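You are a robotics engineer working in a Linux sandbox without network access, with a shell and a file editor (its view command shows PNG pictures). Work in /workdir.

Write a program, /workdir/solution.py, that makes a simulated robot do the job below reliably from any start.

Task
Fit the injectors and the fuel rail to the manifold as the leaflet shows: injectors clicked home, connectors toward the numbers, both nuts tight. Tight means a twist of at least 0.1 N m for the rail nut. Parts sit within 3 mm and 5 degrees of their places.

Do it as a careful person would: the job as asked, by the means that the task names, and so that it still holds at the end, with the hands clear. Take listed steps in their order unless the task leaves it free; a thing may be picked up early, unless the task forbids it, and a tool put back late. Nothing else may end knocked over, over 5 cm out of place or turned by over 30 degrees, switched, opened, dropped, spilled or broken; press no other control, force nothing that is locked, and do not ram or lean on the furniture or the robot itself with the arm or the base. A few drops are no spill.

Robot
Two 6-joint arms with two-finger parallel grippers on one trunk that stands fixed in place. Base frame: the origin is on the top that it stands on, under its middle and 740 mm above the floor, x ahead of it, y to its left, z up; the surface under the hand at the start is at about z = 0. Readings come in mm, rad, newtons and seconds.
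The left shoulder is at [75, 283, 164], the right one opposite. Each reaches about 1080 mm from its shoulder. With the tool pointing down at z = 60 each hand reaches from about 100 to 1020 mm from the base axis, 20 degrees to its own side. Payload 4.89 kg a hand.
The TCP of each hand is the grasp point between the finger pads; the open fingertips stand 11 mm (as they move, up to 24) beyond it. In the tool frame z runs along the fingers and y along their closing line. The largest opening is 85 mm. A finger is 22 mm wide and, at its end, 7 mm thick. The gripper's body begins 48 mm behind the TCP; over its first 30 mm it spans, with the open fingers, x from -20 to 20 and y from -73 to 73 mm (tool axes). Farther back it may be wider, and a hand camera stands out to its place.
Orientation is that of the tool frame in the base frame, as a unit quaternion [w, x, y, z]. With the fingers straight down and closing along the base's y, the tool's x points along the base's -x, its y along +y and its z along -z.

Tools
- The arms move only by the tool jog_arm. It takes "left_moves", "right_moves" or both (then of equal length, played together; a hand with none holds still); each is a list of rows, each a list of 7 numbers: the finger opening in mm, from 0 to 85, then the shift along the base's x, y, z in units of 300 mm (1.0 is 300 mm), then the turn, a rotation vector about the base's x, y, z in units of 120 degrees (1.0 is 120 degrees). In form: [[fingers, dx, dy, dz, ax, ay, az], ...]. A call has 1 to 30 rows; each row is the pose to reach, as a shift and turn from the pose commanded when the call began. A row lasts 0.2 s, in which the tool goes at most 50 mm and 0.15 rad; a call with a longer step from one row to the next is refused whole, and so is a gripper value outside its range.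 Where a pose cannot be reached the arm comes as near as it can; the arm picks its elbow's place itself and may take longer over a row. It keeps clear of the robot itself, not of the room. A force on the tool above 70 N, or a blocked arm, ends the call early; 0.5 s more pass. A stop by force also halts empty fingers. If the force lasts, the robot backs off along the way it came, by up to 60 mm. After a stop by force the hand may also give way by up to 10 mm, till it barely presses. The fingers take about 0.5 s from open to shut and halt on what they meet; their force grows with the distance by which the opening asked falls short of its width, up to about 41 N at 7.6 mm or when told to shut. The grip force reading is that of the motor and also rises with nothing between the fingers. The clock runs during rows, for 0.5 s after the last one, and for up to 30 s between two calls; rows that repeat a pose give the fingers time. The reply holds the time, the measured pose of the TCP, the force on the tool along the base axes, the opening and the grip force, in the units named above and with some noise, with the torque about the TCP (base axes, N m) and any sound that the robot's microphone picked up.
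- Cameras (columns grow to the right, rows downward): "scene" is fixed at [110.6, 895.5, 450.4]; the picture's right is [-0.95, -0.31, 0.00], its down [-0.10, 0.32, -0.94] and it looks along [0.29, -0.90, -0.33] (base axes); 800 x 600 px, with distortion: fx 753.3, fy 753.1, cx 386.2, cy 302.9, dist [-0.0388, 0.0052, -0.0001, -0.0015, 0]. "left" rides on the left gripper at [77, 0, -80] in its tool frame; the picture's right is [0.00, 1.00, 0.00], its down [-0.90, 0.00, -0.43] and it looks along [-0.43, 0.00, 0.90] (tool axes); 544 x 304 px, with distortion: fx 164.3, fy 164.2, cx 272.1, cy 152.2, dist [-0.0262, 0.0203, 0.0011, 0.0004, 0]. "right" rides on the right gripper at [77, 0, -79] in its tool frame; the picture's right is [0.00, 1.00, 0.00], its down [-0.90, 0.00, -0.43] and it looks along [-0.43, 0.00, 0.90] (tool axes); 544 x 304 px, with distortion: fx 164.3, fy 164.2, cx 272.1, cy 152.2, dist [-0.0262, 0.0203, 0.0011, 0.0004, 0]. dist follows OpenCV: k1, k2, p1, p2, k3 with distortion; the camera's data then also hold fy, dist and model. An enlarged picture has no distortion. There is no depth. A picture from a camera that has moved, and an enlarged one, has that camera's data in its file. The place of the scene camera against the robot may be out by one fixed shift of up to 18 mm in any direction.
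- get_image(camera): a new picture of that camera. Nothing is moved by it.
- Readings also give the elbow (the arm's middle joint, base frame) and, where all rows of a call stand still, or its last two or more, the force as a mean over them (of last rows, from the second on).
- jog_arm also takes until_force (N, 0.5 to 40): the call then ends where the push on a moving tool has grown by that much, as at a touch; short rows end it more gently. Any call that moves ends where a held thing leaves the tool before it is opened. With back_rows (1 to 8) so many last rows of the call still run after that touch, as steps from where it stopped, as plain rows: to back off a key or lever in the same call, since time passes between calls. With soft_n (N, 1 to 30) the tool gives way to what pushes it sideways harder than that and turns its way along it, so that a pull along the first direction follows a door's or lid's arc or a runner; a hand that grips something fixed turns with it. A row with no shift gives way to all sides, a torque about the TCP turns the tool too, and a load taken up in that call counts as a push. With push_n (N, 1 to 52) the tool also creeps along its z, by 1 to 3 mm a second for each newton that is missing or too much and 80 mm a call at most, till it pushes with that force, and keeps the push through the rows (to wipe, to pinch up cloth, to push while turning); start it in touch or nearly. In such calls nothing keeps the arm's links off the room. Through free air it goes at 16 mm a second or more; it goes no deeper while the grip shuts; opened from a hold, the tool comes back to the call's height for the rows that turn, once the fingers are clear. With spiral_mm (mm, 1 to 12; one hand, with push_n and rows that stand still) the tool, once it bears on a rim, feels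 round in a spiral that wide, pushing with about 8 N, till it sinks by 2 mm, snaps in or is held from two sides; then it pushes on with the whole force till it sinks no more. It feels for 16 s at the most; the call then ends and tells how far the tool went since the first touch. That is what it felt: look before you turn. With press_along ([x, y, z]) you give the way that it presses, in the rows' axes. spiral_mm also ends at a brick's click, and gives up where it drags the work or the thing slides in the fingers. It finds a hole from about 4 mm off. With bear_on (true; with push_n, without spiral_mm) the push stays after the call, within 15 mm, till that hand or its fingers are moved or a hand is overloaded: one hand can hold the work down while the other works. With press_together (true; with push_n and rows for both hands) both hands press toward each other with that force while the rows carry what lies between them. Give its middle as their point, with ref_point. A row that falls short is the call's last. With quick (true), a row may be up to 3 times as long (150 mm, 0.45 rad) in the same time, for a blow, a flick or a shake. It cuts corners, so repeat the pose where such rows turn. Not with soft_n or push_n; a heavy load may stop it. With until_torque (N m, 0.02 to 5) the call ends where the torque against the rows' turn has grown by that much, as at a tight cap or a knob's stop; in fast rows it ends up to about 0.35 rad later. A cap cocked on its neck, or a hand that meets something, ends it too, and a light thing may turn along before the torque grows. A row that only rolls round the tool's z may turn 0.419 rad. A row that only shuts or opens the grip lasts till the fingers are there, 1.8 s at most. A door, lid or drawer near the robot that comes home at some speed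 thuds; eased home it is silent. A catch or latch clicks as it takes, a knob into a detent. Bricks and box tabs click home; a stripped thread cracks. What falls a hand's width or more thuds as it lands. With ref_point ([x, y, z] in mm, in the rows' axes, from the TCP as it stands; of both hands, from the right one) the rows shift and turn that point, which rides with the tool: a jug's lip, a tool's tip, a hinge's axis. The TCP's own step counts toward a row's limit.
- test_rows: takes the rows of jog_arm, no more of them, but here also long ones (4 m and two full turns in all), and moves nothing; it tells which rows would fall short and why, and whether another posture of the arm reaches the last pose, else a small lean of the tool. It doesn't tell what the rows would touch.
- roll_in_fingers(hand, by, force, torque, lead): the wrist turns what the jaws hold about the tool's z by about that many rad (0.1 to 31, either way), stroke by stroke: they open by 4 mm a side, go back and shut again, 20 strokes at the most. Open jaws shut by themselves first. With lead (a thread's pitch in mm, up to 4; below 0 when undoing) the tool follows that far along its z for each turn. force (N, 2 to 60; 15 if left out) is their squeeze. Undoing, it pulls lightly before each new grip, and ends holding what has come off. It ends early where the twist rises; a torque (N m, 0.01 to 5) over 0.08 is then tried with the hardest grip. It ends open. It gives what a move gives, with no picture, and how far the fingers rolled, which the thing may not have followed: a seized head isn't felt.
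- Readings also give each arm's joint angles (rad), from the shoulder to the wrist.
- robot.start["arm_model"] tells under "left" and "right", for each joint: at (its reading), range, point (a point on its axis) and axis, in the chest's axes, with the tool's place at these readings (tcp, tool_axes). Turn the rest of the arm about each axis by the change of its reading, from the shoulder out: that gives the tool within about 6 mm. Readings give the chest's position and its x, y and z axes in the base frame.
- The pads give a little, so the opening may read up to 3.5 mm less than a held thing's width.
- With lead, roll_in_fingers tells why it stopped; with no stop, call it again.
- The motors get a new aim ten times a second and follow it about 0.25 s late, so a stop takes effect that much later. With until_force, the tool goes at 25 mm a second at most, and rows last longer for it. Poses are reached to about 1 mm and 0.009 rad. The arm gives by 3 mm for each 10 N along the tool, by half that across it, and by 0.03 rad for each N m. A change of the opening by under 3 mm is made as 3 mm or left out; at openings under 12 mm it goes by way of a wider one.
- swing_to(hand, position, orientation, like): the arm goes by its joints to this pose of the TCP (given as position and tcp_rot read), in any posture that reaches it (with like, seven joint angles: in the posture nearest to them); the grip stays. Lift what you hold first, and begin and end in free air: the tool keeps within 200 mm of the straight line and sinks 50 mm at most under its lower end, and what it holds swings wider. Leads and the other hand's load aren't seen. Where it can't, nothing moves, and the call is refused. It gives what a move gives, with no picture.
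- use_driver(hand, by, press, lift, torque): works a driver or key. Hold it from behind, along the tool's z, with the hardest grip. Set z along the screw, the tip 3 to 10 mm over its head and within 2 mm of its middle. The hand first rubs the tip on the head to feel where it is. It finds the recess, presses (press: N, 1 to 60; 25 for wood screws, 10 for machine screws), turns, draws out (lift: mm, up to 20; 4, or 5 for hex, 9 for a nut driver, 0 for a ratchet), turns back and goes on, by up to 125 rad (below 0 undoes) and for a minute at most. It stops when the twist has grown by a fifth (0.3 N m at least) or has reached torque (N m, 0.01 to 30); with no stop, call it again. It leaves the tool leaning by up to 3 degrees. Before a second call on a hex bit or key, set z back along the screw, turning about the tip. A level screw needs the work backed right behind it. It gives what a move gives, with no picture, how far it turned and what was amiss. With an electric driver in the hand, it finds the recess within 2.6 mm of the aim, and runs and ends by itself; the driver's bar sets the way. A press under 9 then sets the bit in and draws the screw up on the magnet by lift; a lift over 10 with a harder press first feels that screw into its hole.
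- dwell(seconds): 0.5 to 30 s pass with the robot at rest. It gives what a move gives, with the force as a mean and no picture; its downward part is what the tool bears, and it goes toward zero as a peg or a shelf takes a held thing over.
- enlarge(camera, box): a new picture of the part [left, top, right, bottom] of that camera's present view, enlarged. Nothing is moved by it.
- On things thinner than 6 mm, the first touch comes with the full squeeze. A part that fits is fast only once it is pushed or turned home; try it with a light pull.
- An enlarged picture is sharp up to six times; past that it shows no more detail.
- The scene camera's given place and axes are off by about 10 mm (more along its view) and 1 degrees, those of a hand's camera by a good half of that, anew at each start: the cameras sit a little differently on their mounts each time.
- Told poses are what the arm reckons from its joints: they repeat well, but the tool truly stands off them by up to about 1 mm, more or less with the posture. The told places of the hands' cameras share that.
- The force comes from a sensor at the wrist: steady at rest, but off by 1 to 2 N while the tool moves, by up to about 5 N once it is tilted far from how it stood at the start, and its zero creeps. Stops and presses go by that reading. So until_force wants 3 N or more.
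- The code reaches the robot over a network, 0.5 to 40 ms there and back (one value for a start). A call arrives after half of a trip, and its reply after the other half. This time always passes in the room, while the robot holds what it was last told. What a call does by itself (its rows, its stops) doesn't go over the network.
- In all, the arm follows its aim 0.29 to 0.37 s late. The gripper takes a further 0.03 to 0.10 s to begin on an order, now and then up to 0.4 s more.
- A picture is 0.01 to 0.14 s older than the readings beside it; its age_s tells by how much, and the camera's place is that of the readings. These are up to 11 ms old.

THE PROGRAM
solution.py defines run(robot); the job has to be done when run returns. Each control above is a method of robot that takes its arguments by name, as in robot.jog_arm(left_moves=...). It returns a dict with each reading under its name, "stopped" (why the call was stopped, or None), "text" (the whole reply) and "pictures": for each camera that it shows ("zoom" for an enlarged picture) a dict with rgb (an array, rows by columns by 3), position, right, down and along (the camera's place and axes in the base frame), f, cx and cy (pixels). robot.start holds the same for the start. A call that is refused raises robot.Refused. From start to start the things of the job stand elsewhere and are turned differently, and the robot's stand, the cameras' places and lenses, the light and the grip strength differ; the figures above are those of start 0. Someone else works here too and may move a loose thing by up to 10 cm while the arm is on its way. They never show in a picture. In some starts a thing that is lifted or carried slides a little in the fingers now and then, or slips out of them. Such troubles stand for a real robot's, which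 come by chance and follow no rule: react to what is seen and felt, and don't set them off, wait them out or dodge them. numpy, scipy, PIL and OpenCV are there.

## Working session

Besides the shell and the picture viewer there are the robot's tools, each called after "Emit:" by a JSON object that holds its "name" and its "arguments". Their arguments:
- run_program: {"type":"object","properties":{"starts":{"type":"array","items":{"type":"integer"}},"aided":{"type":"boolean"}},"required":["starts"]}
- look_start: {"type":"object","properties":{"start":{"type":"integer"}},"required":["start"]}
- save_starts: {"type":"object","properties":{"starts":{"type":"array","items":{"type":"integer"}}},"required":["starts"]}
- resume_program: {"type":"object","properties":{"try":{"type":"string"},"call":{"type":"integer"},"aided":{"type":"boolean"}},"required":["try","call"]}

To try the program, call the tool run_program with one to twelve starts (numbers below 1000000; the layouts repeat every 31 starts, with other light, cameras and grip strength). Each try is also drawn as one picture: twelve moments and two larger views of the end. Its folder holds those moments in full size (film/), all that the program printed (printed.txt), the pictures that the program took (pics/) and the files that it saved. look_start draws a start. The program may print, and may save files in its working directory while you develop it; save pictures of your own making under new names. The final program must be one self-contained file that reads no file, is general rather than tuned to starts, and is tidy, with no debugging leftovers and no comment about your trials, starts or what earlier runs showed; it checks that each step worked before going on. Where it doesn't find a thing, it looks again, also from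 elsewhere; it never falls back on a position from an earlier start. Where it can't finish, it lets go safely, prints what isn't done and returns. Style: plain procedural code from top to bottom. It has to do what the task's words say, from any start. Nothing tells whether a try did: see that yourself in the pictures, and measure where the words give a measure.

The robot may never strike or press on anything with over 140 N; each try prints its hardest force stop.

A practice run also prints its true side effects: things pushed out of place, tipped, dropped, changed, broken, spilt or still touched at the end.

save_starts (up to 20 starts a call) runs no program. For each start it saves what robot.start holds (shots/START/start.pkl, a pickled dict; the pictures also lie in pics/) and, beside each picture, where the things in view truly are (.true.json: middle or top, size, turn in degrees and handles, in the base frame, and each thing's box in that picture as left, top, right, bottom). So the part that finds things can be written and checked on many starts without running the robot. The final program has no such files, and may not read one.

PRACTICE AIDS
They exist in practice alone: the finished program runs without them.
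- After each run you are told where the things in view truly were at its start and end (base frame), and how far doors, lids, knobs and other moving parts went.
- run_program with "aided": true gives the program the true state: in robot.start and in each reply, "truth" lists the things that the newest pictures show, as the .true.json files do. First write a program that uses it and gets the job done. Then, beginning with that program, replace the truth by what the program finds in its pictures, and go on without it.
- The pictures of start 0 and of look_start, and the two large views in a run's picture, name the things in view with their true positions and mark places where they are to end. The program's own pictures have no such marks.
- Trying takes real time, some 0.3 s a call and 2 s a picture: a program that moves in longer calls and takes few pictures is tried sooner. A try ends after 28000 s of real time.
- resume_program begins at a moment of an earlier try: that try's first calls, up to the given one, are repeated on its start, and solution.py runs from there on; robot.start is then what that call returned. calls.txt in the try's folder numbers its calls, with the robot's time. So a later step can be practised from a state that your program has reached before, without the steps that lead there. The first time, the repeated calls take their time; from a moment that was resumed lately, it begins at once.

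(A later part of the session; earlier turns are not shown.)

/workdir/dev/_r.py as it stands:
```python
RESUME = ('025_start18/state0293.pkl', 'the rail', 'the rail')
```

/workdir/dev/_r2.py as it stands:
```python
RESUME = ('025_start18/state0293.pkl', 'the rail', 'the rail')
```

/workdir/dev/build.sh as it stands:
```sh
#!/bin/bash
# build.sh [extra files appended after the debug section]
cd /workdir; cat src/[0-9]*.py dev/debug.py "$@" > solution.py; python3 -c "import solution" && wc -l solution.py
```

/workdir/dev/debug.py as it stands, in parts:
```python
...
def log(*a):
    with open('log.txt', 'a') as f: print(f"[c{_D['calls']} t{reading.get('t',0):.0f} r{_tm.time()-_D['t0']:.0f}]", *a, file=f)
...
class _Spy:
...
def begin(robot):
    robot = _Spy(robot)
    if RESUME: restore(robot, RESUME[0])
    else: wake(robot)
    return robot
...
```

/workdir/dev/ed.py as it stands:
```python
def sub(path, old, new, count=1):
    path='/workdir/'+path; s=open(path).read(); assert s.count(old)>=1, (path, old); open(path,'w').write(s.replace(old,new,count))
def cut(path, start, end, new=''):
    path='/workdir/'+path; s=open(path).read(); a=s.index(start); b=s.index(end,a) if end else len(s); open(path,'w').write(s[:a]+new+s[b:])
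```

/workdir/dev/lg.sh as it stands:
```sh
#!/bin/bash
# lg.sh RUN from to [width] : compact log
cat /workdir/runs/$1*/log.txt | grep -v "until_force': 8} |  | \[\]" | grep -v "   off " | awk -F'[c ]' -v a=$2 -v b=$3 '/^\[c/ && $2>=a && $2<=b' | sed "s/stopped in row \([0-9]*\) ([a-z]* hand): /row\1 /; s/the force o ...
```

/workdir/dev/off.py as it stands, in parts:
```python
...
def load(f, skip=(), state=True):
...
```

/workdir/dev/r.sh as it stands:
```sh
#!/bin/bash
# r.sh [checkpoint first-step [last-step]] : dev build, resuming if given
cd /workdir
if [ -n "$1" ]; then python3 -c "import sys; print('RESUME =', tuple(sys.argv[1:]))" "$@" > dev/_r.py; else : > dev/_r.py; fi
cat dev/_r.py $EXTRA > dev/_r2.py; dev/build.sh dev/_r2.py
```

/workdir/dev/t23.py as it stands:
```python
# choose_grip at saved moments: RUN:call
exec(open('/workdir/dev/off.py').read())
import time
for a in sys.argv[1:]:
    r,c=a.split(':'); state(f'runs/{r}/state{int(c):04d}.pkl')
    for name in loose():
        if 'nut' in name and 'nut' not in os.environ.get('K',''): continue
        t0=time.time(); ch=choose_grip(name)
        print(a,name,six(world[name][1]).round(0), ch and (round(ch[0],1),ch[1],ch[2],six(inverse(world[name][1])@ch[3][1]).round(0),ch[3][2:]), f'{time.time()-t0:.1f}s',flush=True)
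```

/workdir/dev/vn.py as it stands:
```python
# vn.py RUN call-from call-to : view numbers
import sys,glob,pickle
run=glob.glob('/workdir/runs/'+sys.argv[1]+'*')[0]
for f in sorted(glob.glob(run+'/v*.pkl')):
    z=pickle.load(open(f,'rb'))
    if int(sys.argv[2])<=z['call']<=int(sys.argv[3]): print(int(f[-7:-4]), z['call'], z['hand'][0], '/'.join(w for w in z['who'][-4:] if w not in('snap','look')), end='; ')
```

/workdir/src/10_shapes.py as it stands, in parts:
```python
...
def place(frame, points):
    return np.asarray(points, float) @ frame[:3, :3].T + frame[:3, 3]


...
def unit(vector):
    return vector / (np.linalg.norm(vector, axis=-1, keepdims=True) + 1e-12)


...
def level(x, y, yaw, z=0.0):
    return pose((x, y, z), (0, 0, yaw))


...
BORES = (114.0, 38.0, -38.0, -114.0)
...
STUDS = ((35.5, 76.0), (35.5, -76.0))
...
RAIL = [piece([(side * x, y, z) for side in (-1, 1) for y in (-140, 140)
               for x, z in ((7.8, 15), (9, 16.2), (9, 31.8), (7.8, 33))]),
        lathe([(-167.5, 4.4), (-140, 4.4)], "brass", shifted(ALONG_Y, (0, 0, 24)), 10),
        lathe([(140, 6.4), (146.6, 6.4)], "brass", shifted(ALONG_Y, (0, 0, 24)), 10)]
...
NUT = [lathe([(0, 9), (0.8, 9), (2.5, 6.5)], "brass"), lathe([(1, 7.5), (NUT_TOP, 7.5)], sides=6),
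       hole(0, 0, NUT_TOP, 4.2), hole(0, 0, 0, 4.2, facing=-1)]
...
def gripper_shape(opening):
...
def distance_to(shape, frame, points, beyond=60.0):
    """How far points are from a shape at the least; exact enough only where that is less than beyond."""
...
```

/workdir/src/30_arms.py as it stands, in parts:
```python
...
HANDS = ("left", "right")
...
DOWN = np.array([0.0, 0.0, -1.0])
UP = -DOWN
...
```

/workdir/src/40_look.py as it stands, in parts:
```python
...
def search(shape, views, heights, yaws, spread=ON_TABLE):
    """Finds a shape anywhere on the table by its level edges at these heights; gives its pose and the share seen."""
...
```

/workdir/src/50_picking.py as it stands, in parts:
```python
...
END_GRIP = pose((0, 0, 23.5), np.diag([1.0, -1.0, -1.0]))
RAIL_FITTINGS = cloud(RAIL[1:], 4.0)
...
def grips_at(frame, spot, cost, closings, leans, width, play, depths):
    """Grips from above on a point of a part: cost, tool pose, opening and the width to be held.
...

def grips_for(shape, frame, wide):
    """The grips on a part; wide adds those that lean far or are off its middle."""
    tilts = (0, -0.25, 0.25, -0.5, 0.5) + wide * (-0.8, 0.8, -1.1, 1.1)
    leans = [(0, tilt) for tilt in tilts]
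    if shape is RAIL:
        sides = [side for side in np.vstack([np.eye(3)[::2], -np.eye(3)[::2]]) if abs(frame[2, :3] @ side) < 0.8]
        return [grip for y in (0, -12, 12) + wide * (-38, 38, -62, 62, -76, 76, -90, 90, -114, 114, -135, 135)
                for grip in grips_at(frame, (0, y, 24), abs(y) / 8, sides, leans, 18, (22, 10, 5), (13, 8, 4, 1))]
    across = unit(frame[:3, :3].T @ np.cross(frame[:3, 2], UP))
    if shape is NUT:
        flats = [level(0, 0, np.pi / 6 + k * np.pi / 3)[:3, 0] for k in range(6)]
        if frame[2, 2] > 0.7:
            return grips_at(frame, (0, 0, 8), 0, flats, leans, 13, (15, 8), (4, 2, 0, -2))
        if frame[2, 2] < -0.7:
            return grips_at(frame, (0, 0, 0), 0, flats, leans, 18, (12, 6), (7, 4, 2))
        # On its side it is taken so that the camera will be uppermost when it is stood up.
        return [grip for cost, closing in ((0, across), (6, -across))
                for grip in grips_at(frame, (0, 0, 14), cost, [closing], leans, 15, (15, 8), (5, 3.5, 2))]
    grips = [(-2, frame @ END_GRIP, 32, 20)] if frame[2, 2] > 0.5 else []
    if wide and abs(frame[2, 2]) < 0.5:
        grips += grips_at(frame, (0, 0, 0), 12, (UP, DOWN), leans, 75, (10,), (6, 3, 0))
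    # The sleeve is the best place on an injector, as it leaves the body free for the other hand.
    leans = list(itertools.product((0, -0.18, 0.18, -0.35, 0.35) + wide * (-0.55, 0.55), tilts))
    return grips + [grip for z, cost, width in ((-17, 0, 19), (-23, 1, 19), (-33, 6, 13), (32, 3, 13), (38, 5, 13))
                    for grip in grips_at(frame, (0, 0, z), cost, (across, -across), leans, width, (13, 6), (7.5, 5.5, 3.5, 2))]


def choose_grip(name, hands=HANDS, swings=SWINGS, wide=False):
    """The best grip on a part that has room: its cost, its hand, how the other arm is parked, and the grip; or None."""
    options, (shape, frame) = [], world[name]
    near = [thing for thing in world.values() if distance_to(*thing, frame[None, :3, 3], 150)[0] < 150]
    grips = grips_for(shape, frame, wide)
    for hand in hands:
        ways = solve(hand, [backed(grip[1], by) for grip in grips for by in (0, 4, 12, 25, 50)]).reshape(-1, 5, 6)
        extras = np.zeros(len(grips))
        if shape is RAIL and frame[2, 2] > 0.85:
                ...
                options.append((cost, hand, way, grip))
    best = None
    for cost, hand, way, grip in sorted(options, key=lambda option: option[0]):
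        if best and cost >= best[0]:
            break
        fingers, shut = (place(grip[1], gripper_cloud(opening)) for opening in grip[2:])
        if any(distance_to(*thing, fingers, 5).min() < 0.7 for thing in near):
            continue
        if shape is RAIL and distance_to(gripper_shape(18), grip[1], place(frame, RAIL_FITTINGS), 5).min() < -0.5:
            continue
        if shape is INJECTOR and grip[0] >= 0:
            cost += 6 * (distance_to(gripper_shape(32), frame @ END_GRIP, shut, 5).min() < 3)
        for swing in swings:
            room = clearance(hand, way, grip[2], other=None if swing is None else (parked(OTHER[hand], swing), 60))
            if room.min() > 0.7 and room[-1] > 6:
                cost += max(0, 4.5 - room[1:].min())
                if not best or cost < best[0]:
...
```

```bash
cd /workdir && python3 - <<'EOF'
import re,glob
for f in sorted(glob.glob('runs/02[1-7]*/log.txt')+glob.glob('runs/01[5-9]*/log.txt')+glob.glob('runs/020*/log.txt')):
    L=open(f).read().split('\n')
    for i,l in enumerate(L):
        m=re.search(r"until_force': 6\}.*\[([-\d.]+), ([-\d.]+), ([-\d.]+)\] F.* op (18|19)\.\d",l)
        if m and 125<float(m[3])<165:
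            out=[re.sub(r'\s+',' ',re.sub(r'^\[[^\]]*\] ','',x))[:70] for x in L[i+1:i+12] if re.search(r'\] (touch|eased|pressed|TROUBLE)',x)]
            k=[j for j,x in enumerate(out) if x.startswith(('pressed','TROUBLE'))]
            if out: print(f[5:-8],' ; '.join(re.sub(r"\{'(\w+)': \d\} ",r'\1',x) for x in out[:(k[0]+1 if k else 9)]))
EOF
```

```text
021_start1 touch [ 0.26 -0.21 20.12 0.17 -0.14 0.12] ; eased soft_n[-0.14 0.19 2.92 0.17 -0.14 0.12] ; eased spiral_mm[-0.53 -0.76 -0.78 0.09 -0.87 0.2 ] ; pressed [-0.43 -0.76 -0.88 0.09 -0.87 -0.12]
021_start2 touch [-1.4 0.8 2.57 0.51 0.57 -0.05] ; eased soft_n[-1.22 0.89 1.68 0.83 0.25 -0.04] ; pressed [-1.22 0.89 1.68 0.83 0.25 -0.04]
022_start3 touch [ 0.3 0.45 1.65 0.14 -0.29 0.05] ; pressed [ 0.52 0.59 0.66 0.22 -1.35 0.05]
022_start4 touch [ 0.28 0.27 22.55 0.1 -0.34 0.24] ; eased soft_n[-1.07 0.81 16.35 0.67 -0.43 0.39] ; eased spiral_mm[-1.11 0.4 0.45 0.82 -2.37 0.16] ; pressed [-1.41 0.39 0.35 1.15 -2.21 0.64]
022_start5 touch [ 0.27 -0.38 0.43 -0.07 -0.39 0.03] ; pressed [ 0.42 -0.13 -0.16 0.01 -1.12 0.2 ]
022_start6 touch [0.2 0.54 1.04 0.24 0.04 0.13] ; pressed [ 0.39 0.84 -0.05 0.4 -0.77 0.3 ]
022_start7 touch [-0.58 0.21 1.81 -0.26 0.23 0.09] ; pressed [-0.54 0.36 1.52 -0.35 0.16 0.18]
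022_start8 touch [-0.14 0.63 21.78 0.07 -0.03 0.19] ; eased soft_n[-0.04 -0.47 8.28 0.07 -0.68 0.19] ; eased spiral_mm[-0.8 0.29 -0.59 -0.66 -1.89 0.53] ; pressed [-0.65 0.25 -0.69 -0.74 -1.97 0.85]
022_start9 touch [-0.27 -0.39 1.13 -0.06 -0.16 0.12] ; pressed [ 0.42 -0.09 -0.06 -0.22 -1.29 -0.2 ]
023_start10 touch [ 0.52 -0. 0.84 0.08 0.1 0.17] ; pressed [ 1.58 0.55 -0.83 0.15 -1.92 0.01]
023_start11 touch [ 0.46 0.08 0.42 0.03 -0.24 0.12] ; pressed [ 1.21 0.13 -0.56 0.11 -1.29 0.2 ]
023_start12 touch [-0.35 0.39 20.17 0.23 -0.25 0.08] ; eased soft_n[-0.35 -0.11 6.77 0.24 -0.25 0.4 ] ; eased spiral_mm[-0.6 0.75 -1.42 0.97 -1.46 1.86] ; pressed [-0.7 0.66 -1.42 0.97 -1.79 2.02]
023_start13 touch [-0.9 -0.05 20.37 -0.16 0.04 -0.17] ; eased soft_n[-2.46 0.09 4.97 -0.09 0.3 -0.22] ; eased spiral_mm[-2.35 0.69 2.77 -0.08 -0.02 -0.26] ; TROUBLE the rail the part doesn't go in
023_start13 touch [-0.45 -0.15 23.81 -0.2 -0.04 -0.35] ; eased soft_n[-0.68 -0.52 3.4 -0.29 -0.16 -0.12] ; eased spiral_mm[-1.08 2.4 1.86 3.89 0.58 -1. ] ; pressed [-0.9 2.37 1.6 4.31 -0.29 -1.22]
023_start14 touch [-0.22 0.02 20.89 -0.19 -0.05 0.46] ; eased soft_n[-0.5 0.07 5.1 0.06 -0.22 -0.14] ; eased spiral_mm[-1.07 -0.24 -0.2 0.19 -2.06 -1.1 ] ; pressed [-0.62 0.01 -0.29 0.44 -1.95 -1.34]
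023_start15 touch [ 0.11 0.21 0.31 0.13 -0.23 -0.13] ; pressed [ 1. 0.61 -0.48 0.29 -1.2 0.04]
023_start16 touch [-0.11 0.08 3.64 -0.31 -0.32 0.11] ; eased soft_n[ 0.19 -0.13 2.94 -0.15 -1.45 0.43] ; eased spiral_mm[-0.34 -2.04 1.69 -2.97 -1.36 1.6 ] ; pressed [-0.29 -1.99 1.6 -3.05 -1.28 1.52]
023_start17 touch [ 0. -0.63 1.21 -0.27 -0.22 0.08] ; pressed [ 1.09 -0.63 0.13 -0.27 -1.52 -0.09]
023_start18 touch [-0.48 -0.32 20.44 -0.06 -0. 0.19] ; eased soft_n[-0.33 -0.17 7.44 0.19 -0.08 0.35] ; eased spiral_mm[-0.2 0.38 -0.68 -0.08 -2.43 0.05] ; pressed [-0.3 0.38 -0.68 -0.08 -2.27 0.05]
023_start6 touch [ 0.3 0.03 20.47 -0.22 0.15 0.07] ; eased soft_n[-1.05 -0.12 5.77 -0.3 0.24 -0.01] ; eased spiral_mm[-1.71 0.53 1.07 -0.21 -0.33 -0.01] ; pressed [-1.71 0.53 0.87 -0.21 -0.33 -0.01]
023_start7 touch [-1.32 -0.09 2.58 0.16 0.37 0.3 ] ; eased soft_n[-1.02 0.13 1.89 -0.17 0.36 0.22] ; pressed [-0.93 0.13 1.89 -0.17 0.2 0.24]
023_start9 touch [0.35 1.08 0. 0.53 0.09 0.18] ; pressed [ 0.45 0.98 -0.68 0.52 -0.57 0.26]
023_start9 touch [0. 0.62 0.43 0.3 0.01 0.07] ; pressed [ 0.76 0.67 -0.86 0.38 -1.37 0.07]
025_start1 touch [ 0.2 0.26 -0.2 0.09 0.07 -0.02] ; pressed [ 0.35 0.41 -0.68 0.33 -0.51 0.07]
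025_start11 touch [ 0.29 -0.03 0.66 -0.02 -0.18 -0.09] ; pressed [ 0.36 0.02 0.44 0.22 -0.42 -0.15]
025_start3 touch [-0.4 0.11 0.49 -0. -0.06 -0.13] ; pressed [ 0.05 0.15 0.3 0.24 -0.34 0.16]
027_start18 touch [-0.1 0.33 5.18 0.13 0.02 -0.05] ; eased soft_n[ 0.3 0.43 4.99 0.13 -0.3 -0.05] ; eased soft_n[ 0.25 0.08 4.98 0.21 -0.22 -0.05] ; eased spiral_mm[-0.13 -0.71 4.59 0.69 -1.03 0.28] ; TROUBLE the rail the part doesn't go in
027_start18 touch [ 0.72 0.03 -1.34 0.12 -0.28 -0.16] ; pressed [ 0.52 0.03 -1.74 0.12 -0.44 -0. ]
```

```bash
cd /workdir && python3 - <<'EOF'
import sys; sys.path.insert(0,'dev')
from ed import *
f='src/50_picking.py'
cut(f, 'def grips_for(', 'def choose_grip(', '''def rail_grips(frame, leans, wide):
    """The rail is held by its bar; by a cup when it has to be turned over, and by a tab for want of room."""
    sides = [side for side in np.vstack([np.eye(3)[::2], -np.eye(3)[::2]]) if abs(frame[2, :3] @ side) < 0.8]
    along, upside_down = np.eye(3)[1], frame[2, 2] < -0.7
    grips = [grip for y in (0, -12, 12) + wide * (-38, 38, -62, 62, -76, 76, -90, 90, -114, 114, -135, 135) for grip in
             grips_at(frame, (0, y, 24), abs(y) / 8 + 12 * upside_down, sides, leans, 18, (22, 10, 5), (13, 8, 4, 1))]
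    for y in BORES * bool(upside_down):
        grips += grips_at(frame, (0, y, 7), abs(y) / 12, [along], leans, 23, (14, 8), (6.5, 4, 1))
    for x, y in STUDS * wide:
        grips += grips_at(frame, (x, y, 32), 14, [along, -along], leans, 24, (14, 8), (10, 5, 0))
    return grips


def nut_grips(frame, leans, across):
    flats = [level(0, 0, np.pi / 6 + k * np.pi / 3)[:3, 0] for k in range(6)]
    if frame[2, 2] > 0.7:
        return grips_at(frame, (0, 0, 8), 0, flats, leans, 13, (15, 8), (4, 2, 0, -2))
    if frame[2, 2] < -0.7:
        return grips_at(frame, (0, 0, 0), 0, flats, leans, 18, (12, 6), (7, 4, 2))
    # On its side it is taken so that the camera will be uppermost when it is stood up.
    return [grip for cost, closing in ((0, across), (6, -across))
            for grip in grips_at(frame, (0, 0, 14), cost, [closing], leans, 15, (15, 8), (5, 3.5, 2))]


def grips_for(shape, frame, wide):
    """The grips on a part; wide adds those that lean far or are far off its middle."""
    tilts = (0, -0.25, 0.25, -0.5, 0.5) + wide * (-0.8, 0.8, -1.1, 1.1)
    leans, across = [(0, tilt) for tilt in tilts], unit(frame[:3, :3].T @ np.cross(frame[:3, 2], UP))
    if shape is RAIL:
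        return rail_grips(frame, leans, wide)
    if shape is NUT:
        return nut_grips(frame, leans, across)
    grips = [(-2, frame @ END_GRIP, 32, 20)] if frame[2, 2] > 0.5 else []
    if wide and abs(frame[2, 2]) < 0.5:
        grips += grips_at(frame, (0, 0, 0), 12, (UP, DOWN), leans, 75, (10,), (6, 3, 0))
    # The sleeve is the best place on an injector, as it leaves the body free for the other hand.
    leans = list(itertools.product((0, -0.18, 0.18, -0.35, 0.35) + wide * (-0.55, 0.55), tilts))
    return grips + [grip for z, cost, width in ((-17, 0, 19), (-23, 1, 19), (-33, 6, 13), (32, 3, 13), (38, 5, 13))
                    for grip in grips_at(frame, (0, 0, z), cost, (across, -across), leans, width, (13, 6), (7.5, 5.5, 3.5, 2))]


''')
sub(f, "distance_to(gripper_shape(18), grip[1], place(frame, RAIL_FITTINGS), 5)", "distance_to(gripper_shape(grip[3]), grip[1], place(frame, RAIL_FITTINGS), 5)")
EOF
python3 dev/t23.py 025_start18:307 025_start4:393 027_start18:334 | grep rail; dev/r.sh 025_start18/state0293.pkl "the rail" "the rail"
```

```text
025_start18:307 loose rail 18 [ 500.  -52.   34.   10. -180.   -0.] (np.float64(3.9), 'left', -0.7, array([  0.,  38., -10.,   0.,  -0.,  -0.]), (37, 23)) 0.1s
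025_start4:393 loose rail 20 [ 567.  -88.   33.   17. -179.   -1.] (np.float64(38.7), 'right', -0.7, array([   0., -140.,    4.,  -11.,  -11.,  -90.]), (40, 18)) 0.7s
027_start18:334 loose rail 395 [ 189.  -60.   32.    0. -117.   -0.] (np.float64(4.9), 'right', -0.7, array([ 16.,  -4.,  24.,  62., -80., -80.]), (28, 18)) 0.5s
1989 solution.py
```

Emit:
{"name": "resume_program", "arguments": {"try": "025_start18", "call": 293, "aided": true}}

```text
start 18: the program ran to its end; ended at 807 s after 78 calls; force stops 0; side effects: none; picture: runs/029_start18/film.png
truly, at the start (base frame, mm): fuel rail middle [400.0, -325.0, 17.0], turned -129.0 degrees; orange injector middle [348.0, 547.0, 9.0], turned 99.0 degrees; orange injector middle [95.0, 267.0, 9.0], turned -157.0 degrees; orange injector middle [445.0, 385.0, 9.0], turned 122.0 degrees; orange injector middle [114.0, 110.0, 9.0], turned -43.0 degrees; rail nut middle [423.0, 115.0, 7.0], turned -134.0 degrees; rail nut middle [388.0, -98.0, 7.0], turned -162.0 degrees
truly, at the end (base frame, mm): fuel rail middle [305.0, 69.0, 113.0], turned -90.0 degrees; orange injector middle [278.0, 42.0, 72.0], turned -90.0 degrees; orange injector middle [278.0, 118.0, 72.0], turned -90.0 degrees; orange injector middle [278.0, -34.0, 72.0], turned -89.0 degrees; orange injector middle [278.0, 194.0, 72.0], turned -90.0 degrees; rail nut middle [423.0, 115.0, 7.0], turned -134.0 degrees; rail nut middle [388.0, -98.0, 7.0], turned -162.0 degrees
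the rail: the rail had to be laid down to be gripped anew
the rail: the rail had to be laid down to be gripped anew
Done.
```

```bash
cd /workdir && dev/lg.sh 029_start18 293 500 200 | grep -v "jog_arm.*| | \[\] " | cut -c1-170 | head -50
```

```text
[c305 t658] confirm [500.3 -51.43 33.21 -10.14 179.64 0.36] 0.72 0.74 [-0. -0. 0.01 -0. -0. 0. ] T-me [-0.6 -1.1 0.9] yaw -84.0 tilt 180/180
[c307 t662] confirm [ 500.03 -51.48 33.52 10.21 -179.43 0.01] 0.76 0.84 [ 0.28 -0.01 -0.3 0.21 0.37 -0.05] T-me [-0.3 -0.9 0.4] yaw -84.0 tilt 180/180
[c307 t662] grip right -0.7 3.6 [ 0.09 -38. -10.48 0. -0.28 0. ] 37
[c313 t675] jog_arm right {'until_force': 5} | row16 FORCE | [] [200.1, -217.8, 24.8] F [0.4, 1.3, -0.5] M [-0.06, -0.1, 0.16] op 22.8 42.9
[c315 t681] TROUBLE the rail the rail had to be laid down to be gripped anew
[c320 t703] confirm [ 191.57 -179.25 12.05 -0.44 -95.04 -0.01] 0.89 0.88 [ 0. 0. -0. 0. 0. 0.] T-me [ 1.1 -0.4 0.5] yaw -90.0 tilt 96/95
[c323 t710] confirm [ 192.07 -179.17 13.04 -0.36 -95.92 -0.43] 0.83 0.87 [ 0.94 0.08 -0.59 -0.23 -0.88 -0.31] T-me [ 0.9 -0.5 -0.2] yaw -90.0 tilt 96/96
[c323 t710] grip left -1.5 3.2 [ 16.17 0.02 24. -69.25 -69.33 69.33] 40
[c329 t722] jog_arm left {'until_force': 5} | row16 FORCE | [] [352.6, -258.0, 34.6] F [-0.4, 2.1, 5.1] M [0.3, -0.49, 0.25] op 19.6 42.8
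[c331 t728] TROUBLE the rail the rail had to be laid down to be gripped anew
[c353 t772] confirm [ 357.21 -252.62 0. 0. -0. 47.85] 0.74 0.76 [-0.02 -0.01 0. 0. -0. 0.01] T-me [ 1.3 -0.4 -0. ] yaw -42.0 tilt 0/0
[c355 t776] confirm [ 357.24 -252.58 0. 0. -0. 47.85] 0.77 0.91 [ 0.05 0. 0. 0. -0. -0.01] T-me [ 1.2 -0.5 -0. ] yaw -42.0 tilt 0/0
[c355 t776] grip right -0.7 0.4 [ 0. 0. 35.17 127.28 127.28 -0. ] 40
[c363 t791] measured [-0.01 -0.6 -0.89 0.02 -0.02 0.03] 0.75 T-me [-0. -1.1 1. ] yaw -90.0 tilt 0/0
[c365 t793] jog_arm right {'until_force': 6} | row12 FORCE | [] [285.9, 81.0, 131.3] F [0.1, -0.7, -2.0] M [0.14, 0.04, 0.02] op 18.8 42.4
[c365 t796] touch [ 0.63 0.28 -0.76 -0.06 -0.1 0.01]
[c366 t798] pressed [ 0.64 0.59 -1.06 0.1 -0.42 -0.07]
[c370 t801] seated [-0.17 0.22 -0.72 0.12 -0.01 -0.07] 0.78 T-me [ 0.9 -0.8 0.7] yaw -90.0 tilt 1/0
```

```bash
cd /workdir && python3 - <<'EOF'
import sys; sys.path.insert(0,'dev')
from ed import *
sub('dev/debug.py', '''    robot = _Spy(robot)
    if RESUME: restore''','''    global RESUME
    robot = _Spy(robot)
    if isinstance(RESUME, list):
        def off(r):
            s = _pk.load(open('/workdir/runs/' + r[0], 'rb'))
            return sum(np.linalg.norm(s['aims'][h][:3, 3] - robot.start[h + '_position']) for h in HANDS)
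        RESUME = min(RESUME, key=off)
    if RESUME: restore''')
EOF
cat > dev/rr.sh <<'EOF'
#!/bin/bash
# rr.sh "run:call:first:last" ... : dev build that picks the fitting checkpoint
cd /workdir
python3 - "$@" > dev/_r.py <<'PY'
import sys
print('RESUME =', [(f"{r}/state{int(c):04d}.pkl", *s) for r, c, *s in (a.split(':') for a in sys.argv[1:])])
PY
cat dev/_r.py $EXTRA > dev/_r2.py; dev/build.sh dev/_r2.py
EOF
chmod +x dev/rr.sh; ls runs/025_start11/state* runs/025_start3/state* | sed 's#runs/025_##; s/state//; s/.pkl//' | tr '\n' ' '; grep -E "confirm|any pose|grip " runs/025_start11/log.txt | tail -4 | cut -c1-170;  grep -E "confirm|any pose|grip " runs/025_start3/log.txt | tail -4 | cut -c1-170
```

```text
start11/0052 start11/0088 start11/0113 start11/0132 start11/0175 start11/0212 start11/0249 start11/0263 start11/0310 start11/0321 start3/0049 start3/0068 start3/0092 start3/0121 start3/0180 start3/0215 start3/0255 start3/0293 start3/0307 start3/0314 start3/0322 start3/0346 start3/0369 start3/0372 start3/0420 start3/0434 start3/0451 [c315 t669 r835] any pose [ 184.11  179.91   14.   -175.81   37.18   -0.54] 0.22 0.75 T-me [43.8 -7.9  0. ] yaw 36.0 tilt 0/180
[c315 t669 r835] confirm [ 184.06  179.88   14.18 -176.45   34.98   -0.24] 0.82 0.88 [-0.03  0.05 -0.18 -0.22 -0.16 -1.46] T-me [43.9 -7.9 -0.2] yaw 36.0 tilt 0/180
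[c317 t675 r839] confirm [ 184.18  179.86   13.76 -176.45   35.08    0.28] 0.82 0.85 [ 0.11 -0.03  0.42 -0.08 -0.32  0.06] T-me [43.8 -7.9  0.2] yaw 36.0 tilt 0/180
[c317 t675 r839] grip left -0.7 0.3 [ -0.06   0.   -17.17   0.3   -0.   180.  ] 30
[c444 t1073 r1214] any pose [522.56   7.16   8.18 -31.16 101.49  75.41] 0.23 0.7 T-me [-0.1 -0.6  0.5] yaw 161.0 tilt 96/95
[c444 t1073 r1214] confirm [522.71   7.26   7.7  -31.12 100.09  76.53] 0.81 0.81 [ 0.33 -0.34  0.2  -1.13 -0.91 -0.02] T-me [-0.2 -0.8  0.8] yaw 161.0 tilt 96/94
[c447 t1083 r1221] confirm [522.38   6.86   8.94 -31.12 102.17  76.04] 0.78 0.81 [-0.9   0.81 -0.58  0.95  1.47  0.72] T-me [ 0.1 -0.4 -0.2] yaw 161.0 tilt 96/96
[c447 t1083 r1221] grip left -0.7 0.8 [-15.68  10.97  12.08 101.24 -31.89 111.92] 30
```

```bash
cd /workdir && dev/rr.sh "025_start11:310:the first nut" "025_start3:434:the second nut" "025_start2:321:the rail:the rail" "025_start4:279:the rail:the rail" "025_start12:269:the fourth injector:the fourth injector"
```

```text
1995 solution.py
```

Emit:
{"name": "resume_program", "arguments": {"try": "025_start11", "call": 310, "aided": true}}

```text
start 11: the program ran to its end; ended at 1302 s after 173 calls; force stops 0; side effects: none; picture: runs/030_start11/film.png
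truly, at the start (base frame, mm): fuel rail middle [381.0, -275.0, 17.0], turned -122.0 degrees; orange injector middle [262.0, 280.0, 17.0], turned 105.0 degrees; orange injector middle [77.0, 239.0, 9.0], turned -118.0 degrees; orange injector middle [394.0, 272.0, 16.0], turned -9.0 degrees; orange injector middle [163.0, 220.0, 9.0], turned 163.0 degrees; rail nut middle [228.0, 172.0, 7.0], turned 36.0 degrees; rail nut middle [162.0, 126.0, 7.0], turned -122.0 degrees; fuel rail leaflet middle [599.0, 196.0, 133.0], turned -94.0 degrees
truly, at the end (base frame, mm): fuel rail middle [304.0, 120.0, 113.0], turned -90.0 degrees; orange injector middle [278.0, 168.0, 72.0], turned -90.0 degrees; orange injector middle [278.0, 16.0, 72.0], turned -90.0 degrees; orange injector middle [278.0, 244.0, 72.0], turned -91.0 degrees; rail nut middle [321.0, 206.0, 137.0], turned -114.0 degrees
the first nut: the loose nut 5 isn't where it was
the first nut: the nut had to be laid down to be gripped anew
the second nut: the nut had to be laid down to be gripped anew
Done.
```

Emit:
{"name": "resume_program", "arguments": {"try": "025_start3", "call": 434, "aided": true}}

```text
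start 3: the program ran to its end; ended at 1372 s after 90 calls; force stops 0; side effects: none; picture: runs/031_start3/film.png
truly, at the start (base frame, mm): fuel rail middle [326.0, -313.0, 17.0], turned -145.0 degrees; orange injector middle [331.0, 30.0, 17.0], turned -100.0 degrees; orange injector middle [499.0, 168.0, 9.0], turned -88.0 degrees; orange injector middle [219.0, 157.0, 9.0], turned 96.0 degrees; orange injector middle [199.0, 351.0, 9.0], turned -70.0 degrees; rail nut middle [477.0, -70.0, 7.0], turned 18.0 degrees; rail nut middle [247.0, -113.0, 7.0], turned -114.0 degrees; fuel rail leaflet middle [655.0, 120.0, 133.0], turned -90.0 degrees
truly, at the end (base frame, mm): fuel rail middle [316.0, 41.0, 113.0], turned 90.0 degrees; orange injector middle [328.0, 144.0, 72.0], turned -90.0 degrees; orange injector middle [328.0, -84.0, 72.0], turned -90.0 degrees; orange injector middle [328.0, -8.0, 72.0], turned -90.0 degrees; orange injector middle [328.0, 68.0, 72.0], turned -90.0 degrees; rail nut middle [371.0, -46.0, 137.0], turned 30.0 degrees; rail nut middle [371.0, 106.0, 137.0], turned -30.0 degrees; fuel rail leaflet middle [656.0, 120.0, 133.0], turned -90.0 degrees
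the second nut: the nut had to be laid down to be gripped anew
Done.
```

Emit:
{"name": "resume_program", "arguments": {"try": "025_start2", "call": 321, "aided": true}}

```text
start 2: the program ran to its end; ended at 796 s after 47 calls; force stops 0; side effects: none; picture: runs/032_start2/film.png
truly, at the start (base frame, mm): fuel rail middle [299.0, -195.0, 17.0], turned 31.0 degrees; orange injector middle [426.0, 516.0, 9.0], turned -60.0 degrees; orange injector middle [416.0, 396.0, 9.0], turned -56.0 degrees; orange injector middle [176.0, 196.0, 9.0], turned -109.0 degrees; orange injector middle [437.0, 132.0, 9.0], turned -170.0 degrees; rail nut middle [387.0, -51.0, 7.0], turned 148.0 degrees; rail nut middle [205.0, 67.0, 7.0], turned 38.0 degrees; fuel rail leaflet middle [603.0, 148.0, 133.0], turned -87.0 degrees
truly, at the end (base frame, mm): fuel rail middle [305.0, 119.0, 113.0], turned -90.0 degrees; orange injector middle [278.0, 92.0, 72.0], turned -90.0 degrees; orange injector middle [278.0, 16.0, 72.0], turned -91.0 degrees; orange injector middle [278.0, 244.0, 72.0], turned -91.0 degrees; orange injector middle [278.0, 168.0, 72.0], turned -91.0 degrees; rail nut middle [387.0, -51.0, 7.0], turned 148.0 degrees; rail nut middle [205.0, 67.0, 7.0], turned 38.0 degrees; fuel rail leaflet middle [603.0, 148.0, 133.0], turned -87.0 degrees
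the rail: the rail had to be laid down to be gripped anew
Done.
```

Emit:
{"name": "resume_program", "arguments": {"try": "025_start4", "call": 279, "aided": true}}

```text
start 4: the program ran to its end; ended at 943 s after 101 calls; force stops 0; side effects: none; picture: runs/033_start4/film.png
truly, at the start (base frame, mm): fuel rail middle [437.0, -241.0, 17.0], turned -102.0 degrees; orange injector middle [455.0, 196.0, 10.0], turned 3.0 degrees; orange injector middle [276.0, 416.0, 9.0], turned -1.0 degrees; orange injector middle [230.0, 119.0, 9.0], turned -3.0 degrees; rail nut middle [307.0, -250.0, 7.0], turned -100.0 degrees; rail nut middle [218.0, 2.0, 7.0], turned 123.0 degrees; fuel rail leaflet middle [630.0, 27.0, 133.0], turned -93.0 degrees
truly, at the end (base frame, mm): fuel rail middle [354.0, 18.0, 113.0], turned -90.0 degrees; orange injector middle [328.0, -8.0, 72.0], turned -89.0 degrees; orange injector middle [328.0, 68.0, 72.0], turned -91.0 degrees; orange injector middle [328.0, -84.0, 72.0], turned -90.0 degrees; orange injector middle [328.0, 144.0, 72.0], turned -91.0 degrees; rail nut middle [307.0, -250.0, 7.0], turned -100.0 degrees; rail nut middle [189.0, -26.0, 7.0], turned 36.0 degrees
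the rail: the rail had to be laid down to be gripped anew
the rail: the rail had to be laid down to be gripped anew
Done.
```

Emit:
{"name": "resume_program", "arguments": {"try": "025_start12", "call": 269, "aided": true}}

```text
start 12: the program ran to its end; ended at 967 s after 115 calls; force stops 0; side effects: none; picture: runs/034_start12/film.png
truly, at the start (base frame, mm): fuel rail middle [421.0, -344.0, 17.0], turned 150.0 degrees; orange injector middle [288.0, 398.0, 9.0], turned -108.0 degrees; orange injector middle [205.0, 300.0, 9.0], turned 41.0 degrees; orange injector middle [235.0, 110.0, 9.0], turned -18.0 degrees; orange injector middle [452.0, 108.0, 11.0], turned 58.0 degrees; rail nut middle [311.0, -149.0, 7.0], turned -84.0 degrees; rail nut middle [475.0, 47.0, 7.0], turned 150.0 degrees; fuel rail leaflet middle [649.0, 181.0, 133.0], turned -96.0 degrees
truly, at the end (base frame, mm): fuel rail middle [421.0, -344.0, 17.0], turned 150.0 degrees; orange injector middle [328.0, -84.0, 72.0], turned -90.0 degrees; orange injector middle [328.0, -8.0, 72.0], turned -89.0 degrees; orange injector middle [328.0, 144.0, 72.0], turned -90.0 degrees; orange injector middle [328.0, 68.0, 72.0], turned -90.0 degrees; rail nut middle [311.0, -149.0, 7.0], turned -84.0 degrees; rail nut middle [475.0, 47.0, 7.0], turned 150.0 degrees
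the fourth injector: the injector can't be passed on as it is held
the fourth injector: the part has moved
the fourth injector: the loose injector 370 isn't where it was
the fourth injector: the loose injector 371 isn't where it was
Done.
```

```bash
cd /workdir; grep "last " runs/031_start3/log.txt | sed 's/  */ /g' | cut -c1-140; echo; dev/lg.sh 030_start11 310 500 200 | grep -E "confirm|any pose|grip |TROUBLE|\] nut|last" | cut -c1-150; echo; dev/lg.sh 034_start12 269 500 200 | grep -E "confirm|any pose|grip |TROUBLE|FORCE" | cut -c1-150
```

```text
[c518 t1371 r987] last injector 4 [ 0.03 -0.16 -0.09 0.09 0.05 -0.06] 0.91 T-me [-1.1 0.2 0.1] yaw -90.0 tilt 0/0
[c519 t1371 r987] last injector 1 [ 0.35 -0.44 0.07 0.06 0.01 -0.18] 0.65 T-me [-0.4 -0.1 -0.1] yaw -90.0 tilt 0/0
[c520 t1371 r988] last injector 3 [ 0.22 -0.35 -0.11 0.22 0.08 -0.26] 1.0 T-me [-0.9 -0. 0.1] yaw -90.0 tilt 0/0
[c521 t1371 r988] last injector 2 [ 0.45 -0.5 -0.06 -0.08 0.06 -0.06] 0.86 T-me [-0.6 -0.1 0.1] yaw -90.0 tilt 0/0
[c522 t1371 r988] last rail [ 0.21 0.49 -0.37 -0.1 -0.29 0.19] 0.6 T-me [-39.3 21.3 0.3] yaw 90.0 tilt 0/0
[c523 t1371 r989] last nut 2 [ 0.24 0.49 0.01 -0.14 0.08 0.01] 1.0 T-me [-0.9 -0.2 0. ] yaw 30.0 tilt 0/0
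[c524 t1371 r989] last nut 1 [-0.21 0.36 0.05 0.02 -0.02 -0.02] 0.97 T-me [-0.3 -0.1 -0.3] yaw -30.0 tilt 0/0

[c313 t666] nut [ 0.02 0.46 -1.51 -0.01 0. -1.77] 0.38 0.28 0.16 
[c317 t680] TROUBLE the first nut the loose nut 5 isn't where it was
[c321 t692] nut [ 0.01 0.46 -2.62 -0.01 -0. -1.46] 0.37 0.29 0.15 
[c329 t704] any pose [ 184.18 179.93 13.62 -175.94 37.39 0.03] 0.23 0.74 
[c329 t704] confirm [ 184.12 179.92 13.87 -176.39 35.35 0.08] 0.85 0.9 [-0.05 0.03 -0.26 -0.04 -0.03 -1.33] 
[c331 t709] confirm [ 184.16 179.88 13.49 -176.58 34.55 0.4 ] 0.84 0.86 [ 0.05 0.02 0.38 -0.07 -0.19 -0.52] 
[c331 t709] grip left -0.7 0.3 [ -0.08 0. -17.17 0.41 -0. 180. ] 30
[c339 t726] TROUBLE the first nut the nut had to be laid down to be gripped anew
[c342 t738] nut [ 0.2 -0.12 -0.75 0. 0. 1.67] 0.25 0.32 0.33 T-me [-159.2 -79.4 -129.3] yaw -122.0 tilt 0/0
[c366 t791] any pose [161.83 125.4 0.9 1.13 0.73 27.93] 0.8 0.8 T-me [ 0.1 0.7 -0.9] yaw -122.0 tilt 0/1
[c366 t791] confirm [161.71 125.43 0. 0. 0. 27.62] 0.8 0.82 [ 0. 0. 0. 0. 0. -0.] T-me [ 0.3 0.6 -0. ] yaw -122.0 tilt 0/0
[c369 t804] confirm [161.94 125.44 0. 0. 0. 27.84] 0.93 0.93 [ 0.21 -0.1 -0. 0. 0. 0.22] T-me [ 0.1 0.6 -0. ] yaw -122.0 tilt 0/0
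[c369 t804] grip right -0.7 0.7 [ 0. 0. 28.25 90. -155.88 0. ] 28
[c384 t826] nut [ 0.06 0. 7.83 0. 0. -1.57] 0.86 0.81 0.33 T-me [-0. 0.4 0.2] yaw -91.0 tilt 0/0
[c391 t895] nut [ 0.04 0.01 4.25 0. 0. 28.8 ] 0.84 0.79 0.36 T-me [ 0. 0.4 -0.2] yaw -61.0 tilt 0/0
[c397 t965] nut [ 0.04 0.01 0.07 -0. 0. 28.91] 0.87 0.83 0.25 T-me [ 0. 0.4 -0.1] yaw -1.0 tilt 0/0
[c404 t1003] nut [ 0.05 0.03 -0.1 -0. 0. 36.03] 0.82 0.79 0.29 T-me [-0. 0.4 0.1] yaw -114.0 tilt 0/0
[c410 t1019] any pose [ 235.05 -221.35 8.06 98.55 -50.88 -91.17] 0.28 0.7 T-me [0.9 0.4 0.5] yaw 98.0 tilt 93/94
[c410 t1019] confirm [ 235.11 -221.35 8.37 96.65 -51.73 -90.3 ] 0.79 0.69 [-0.18 0.25 -0.09 -0.65 -0.23 1.87] T-me [0.9 0.4 0.1] yaw 98.0 tilt 93/94
[c412 t1025] confirm [ 235.06 -221.46 8.39 97.14 -52.19 -90.83] 0.82 0.89 [ 0.08 0.08 0.05 0.62 -0.38 -0.44] T-me [0.9 0.4 0.1] yaw 98.0 tilt 93/94
[c412 t1025] grip left -1.5 1.0 [-10.7 15.92 12.64 89.54 -47.71 96.11] 30
[c420 t1042] TROUBLE the second nut the nut had to be laid down to be gripped anew
[c424 t1054] nut [ 0.36 -0.24 0.07 0. 0. 4.05] 0.21 0.32 0.36 T-me [ -0.4 152.7 -0.1] yaw -114.0 tilt 0/0
[c428 t1060] confirm [ 149.74 -140.38 0. 0. 0. -3.09] 0.94 0.98 [-0. 0. 0. 0. 0. -0.] T-me [ 0.3 0.4 -0. ] yaw 27.0 tilt 0/0
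[c430 t1063] confirm [ 149.91 -140.47 0. 0. 0. -2.73] 0.96 0.95 [ 0.18 -0.08 0. 0. -0. 0.36] T-me [ 0.1 0.5 -0. ] yaw 27.0 tilt 0/0
[c430 t1063] grip right -0.7 0.3 [ 0. 0. 28.25 90. -155.88 0. ] 28
[c445 t1087] nut [-0.01 -0.05 8.15 0. 0. -0.75] 0.79 0.82 0.36 T-me [ 0. 0.5 -0.1] yaw 90.0 tilt 0/0
[c452 t1159] nut [ 0.05 -0.02 4.47 -0. 0. -40.72] 0.81 0.79 0.37 T-me [-0. 0.5 -0.5] yaw 109.0 tilt 0/0
[c458 t1229] nut [ 0. -0. 0.47 0. 0. 19.34] 0.78 0.77 0.22 T-me [ 0. 0.4 -0.5] yaw 169.0 tilt 0/0
[c465 t1262] nut [ 0.01 -0.01 0.52 -0. -0. -20.76] 0.85 0.73 0.27 T-me [ 0. 0.4 -0.5] yaw 69.0 tilt 0/0
[c468 t1270] nut [-0.01 -0.1 0.51 0. -0. 36.16] 0.91 0.79 0.25 T-me [ 0.8 0.8 -0.5] yaw -114.0 tilt 0/0
[c475 t1298] nut [-0.03 -0.08 0.74 0. -0. 35.94] 0.9 0.78 0.25 T-me [ 0.9 0.8 -0.7] yaw -114.0 tilt 0/0
[c477 t1301] last injector 1 [ 0.31 -0.35 0.04 0.02 0.03 -0.11] 0.75 T-me [ 0.7 0.4 -0. ] yaw -91.0 tilt 0/0
[c478 t1301] last injector 2 [ 0.53 -0.34 -0.1 -0.09 0.03 -0.1 ] 0.79 T-me [0.8 0.4 0.1] yaw -90.0 tilt 0/0
[c479 t1301] last injector 4 [ 0.85 0. -0.23 0.12 0.11 -0.07] 0.83 T-me [0.3 0.4 0.2] yaw -90.0 tilt 0/0
[c480 t1301] last injector 3 [ 0.47 -0.15 -0.14 0.19 0.12 -0.2 ] 1.0 T-me [0.7 0.6 0.2] yaw -90.0 tilt 0/0
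[c481 t1301] last rail [-0.95 0.44 -0.41 -0.08 -0.43 0.04] 0.75 T-me [0.6 0.5 0.3] yaw -90.0 tilt 0/0
[c482 t1301] last nut 2 [-0.65 -0.17 -0.32 -0.01 -0.11 -0.02] 0.79 T-me [ 0.7 0.4 -0.2] yaw 69.0 tilt 0/0
[c483 t1301] last nut 1 [-0.29 0.12 -0.17 -0.04 -0.06 -0.04] 0.5 T-me [ 1.2 0.9 -0.6] yaw -114.0 tilt 0/0

[c275 t698] confirm [ 48.87 302.35 10. -62.57 73.19 -65.59] 0.84 0.84 [-0. 0.02 -0.01 -0. -0. 0.17] T-me [-1.7 -0.4 -0.1] yaw 89.0 tilt 90/89
[c279 t743] confirm [ 48.59 302.37 10.23 -62.68 72.67 -65.96] 0.82 0.56 [-0.04 -0.23 -0.27 0.35 -0.15 -0.39] T-me [-1.4 -0.4 -0.4] yaw 89.0 tilt 90/89
[c279 t743] grip left -0.7 21.5 [ 7.43 -9.15 -0. 37.13 -104.7 -104.7 ] 85
[c285 t753] jog_arm left {'until_force': 5} | row16 FORCE | [] [150.4, 248.8, 23.0] F [-3.3, -2.3, -4.1] M [0.55, -0.15, -0.35] op 76.0 45.5
[c287 t760] TROUBLE the fourth injector the injector can't be passed on as it is held
[c294 t781] any pose [161.83 242.83 -5.82 4.93 74.86 37.64] 0.1 0.15 T-me [-10.6 4.7 20.9] yaw 93.0 tilt 90/73
[c294 t781] confirm [161.8 243.05 -5.97 4.63 74.99 37.78] 0.15 0.12 [ 0.23 0.13 -0.01 -0.24 0.23 -0.06] T-me [-10.5 4.5 21. ] yaw 93.0 tilt 90/74
[c294 t781] TROUBLE the fourth injector the part has moved
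[c317 t836] TROUBLE the fourth injector the loose injector 370 isn't where it was
[c342 t887] TROUBLE the fourth injector the loose injector 371 isn't where it was
[c350 t898] confirm [152.89 258.17 9.57 -68.36 67.77 -65.47] 0.82 0.84 [ 0. -0. -0.01 0.05 -0.01 -0.01] T-me [-1.3 -0.2 -0.3] yaw 93.0 tilt 90/89
[c352 t903] confirm [152.97 258.22 9.65 -67.91 68.52 -64.67] 0.77 0.69 [-0.05 -0.08 0.08 -0.35 0.09 0.93] T-me [-1.3 -0.2 -0.2] yaw 93.0 tilt 90/90
[c352 t903] grip right -2.2 1.0 [ -1.01 -16.61 -16.9 -66.97 71.15 66.56] 32
[c373 t947] jog_arm left {'until_force': 6} | row11 FORCE | [] [334.9, -8.0, 97.3] F [0.0, -0.1, 0.3] M [-0.07, -0.02, -0.01] op 19.5 46.0
```

```bash
cd /workdir && python3 dev/vn.py 034_start12 288 350; cat dev/show.py | head -20
```

```text
4 292 r pick/inspect; 5 294 r pick/inspect; 6 299 l survey/scan; 7 301 l survey/scan; 8 303 l survey/scan; 9 305 l survey/scan; 10 308 r survey/scan; 11 310 r survey/scan; 12 312 r survey/scan; 13 314 r survey/scan; 14 317 r pick/inspect; 15 320 r look_around/scan; 16 324 l survey/scan; 17 326 l survey/scan; 18 328 l survey/scan; 19 330 l survey/scan; 20 333 r survey/scan; 21 335 r survey/scan; 22 337 r survey/scan; 23 339 r survey/scan; 24 342 r pick/inspect; 25 345 r look_around/scan; 26 348 r pick/inspect; 27 350 r pick/inspect; # show.py RUN cols scale n1 n2 a-b ...   : views with the last fit drawn (n: no overlay)
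exec(open('/workdir/dev/off.py').read())
run=glob.glob('/workdir/runs/'+sys.argv[1]+'*')[0]; cols=int(sys.argv[2]); sc=float(sys.argv[3]); ns=[]; plain=False
for a in sys.argv[4:]:
    if a=='n': plain=True
    elif '-' in a: ns+=range(int(a.split('-')[0]),int(a.split('-')[1])+1)
    else: ns.append(int(a))
F=fits(run) if os.path.exists(run+'/fits.pkl') else []
ims=[]
for n in ns:
    if not os.path.exists(f'{run}/v{n:03d}.pkl'): continue
    v=load(f'{run}/v{n:03d}.pkl','all')
    own=[f for f in F if n in f[1] and f[0]!='?']
    items=[]; lab=f"{n} {v['hand'][0]} c{v['z']['call']} {'/'.join(w for w in v['z']['who'][-3:] if w not in ('snap','look'))}"
    if own and not plain:
        m=max(len(f[1]) for f in own); own=[f for f in own if len(f[1])==m]
        own=[f for f in own if f[1]==own[-1][1] and f[0]==own[-1][0]]; f=max(own,key=lambda f:f[4]); mounts.update(f[5]); items=[(globals()[f[0]],f[3])]; lab+=f' {f[4]:.2f}'
    ims.append(overlay(v,items,sc,lab))
sheet(ims,cols)
```

```bash
cd /workdir && python3 dev/show.py 034_start12 3 0.8 4 5 14 15 24 26
```

```text
(no output)
```

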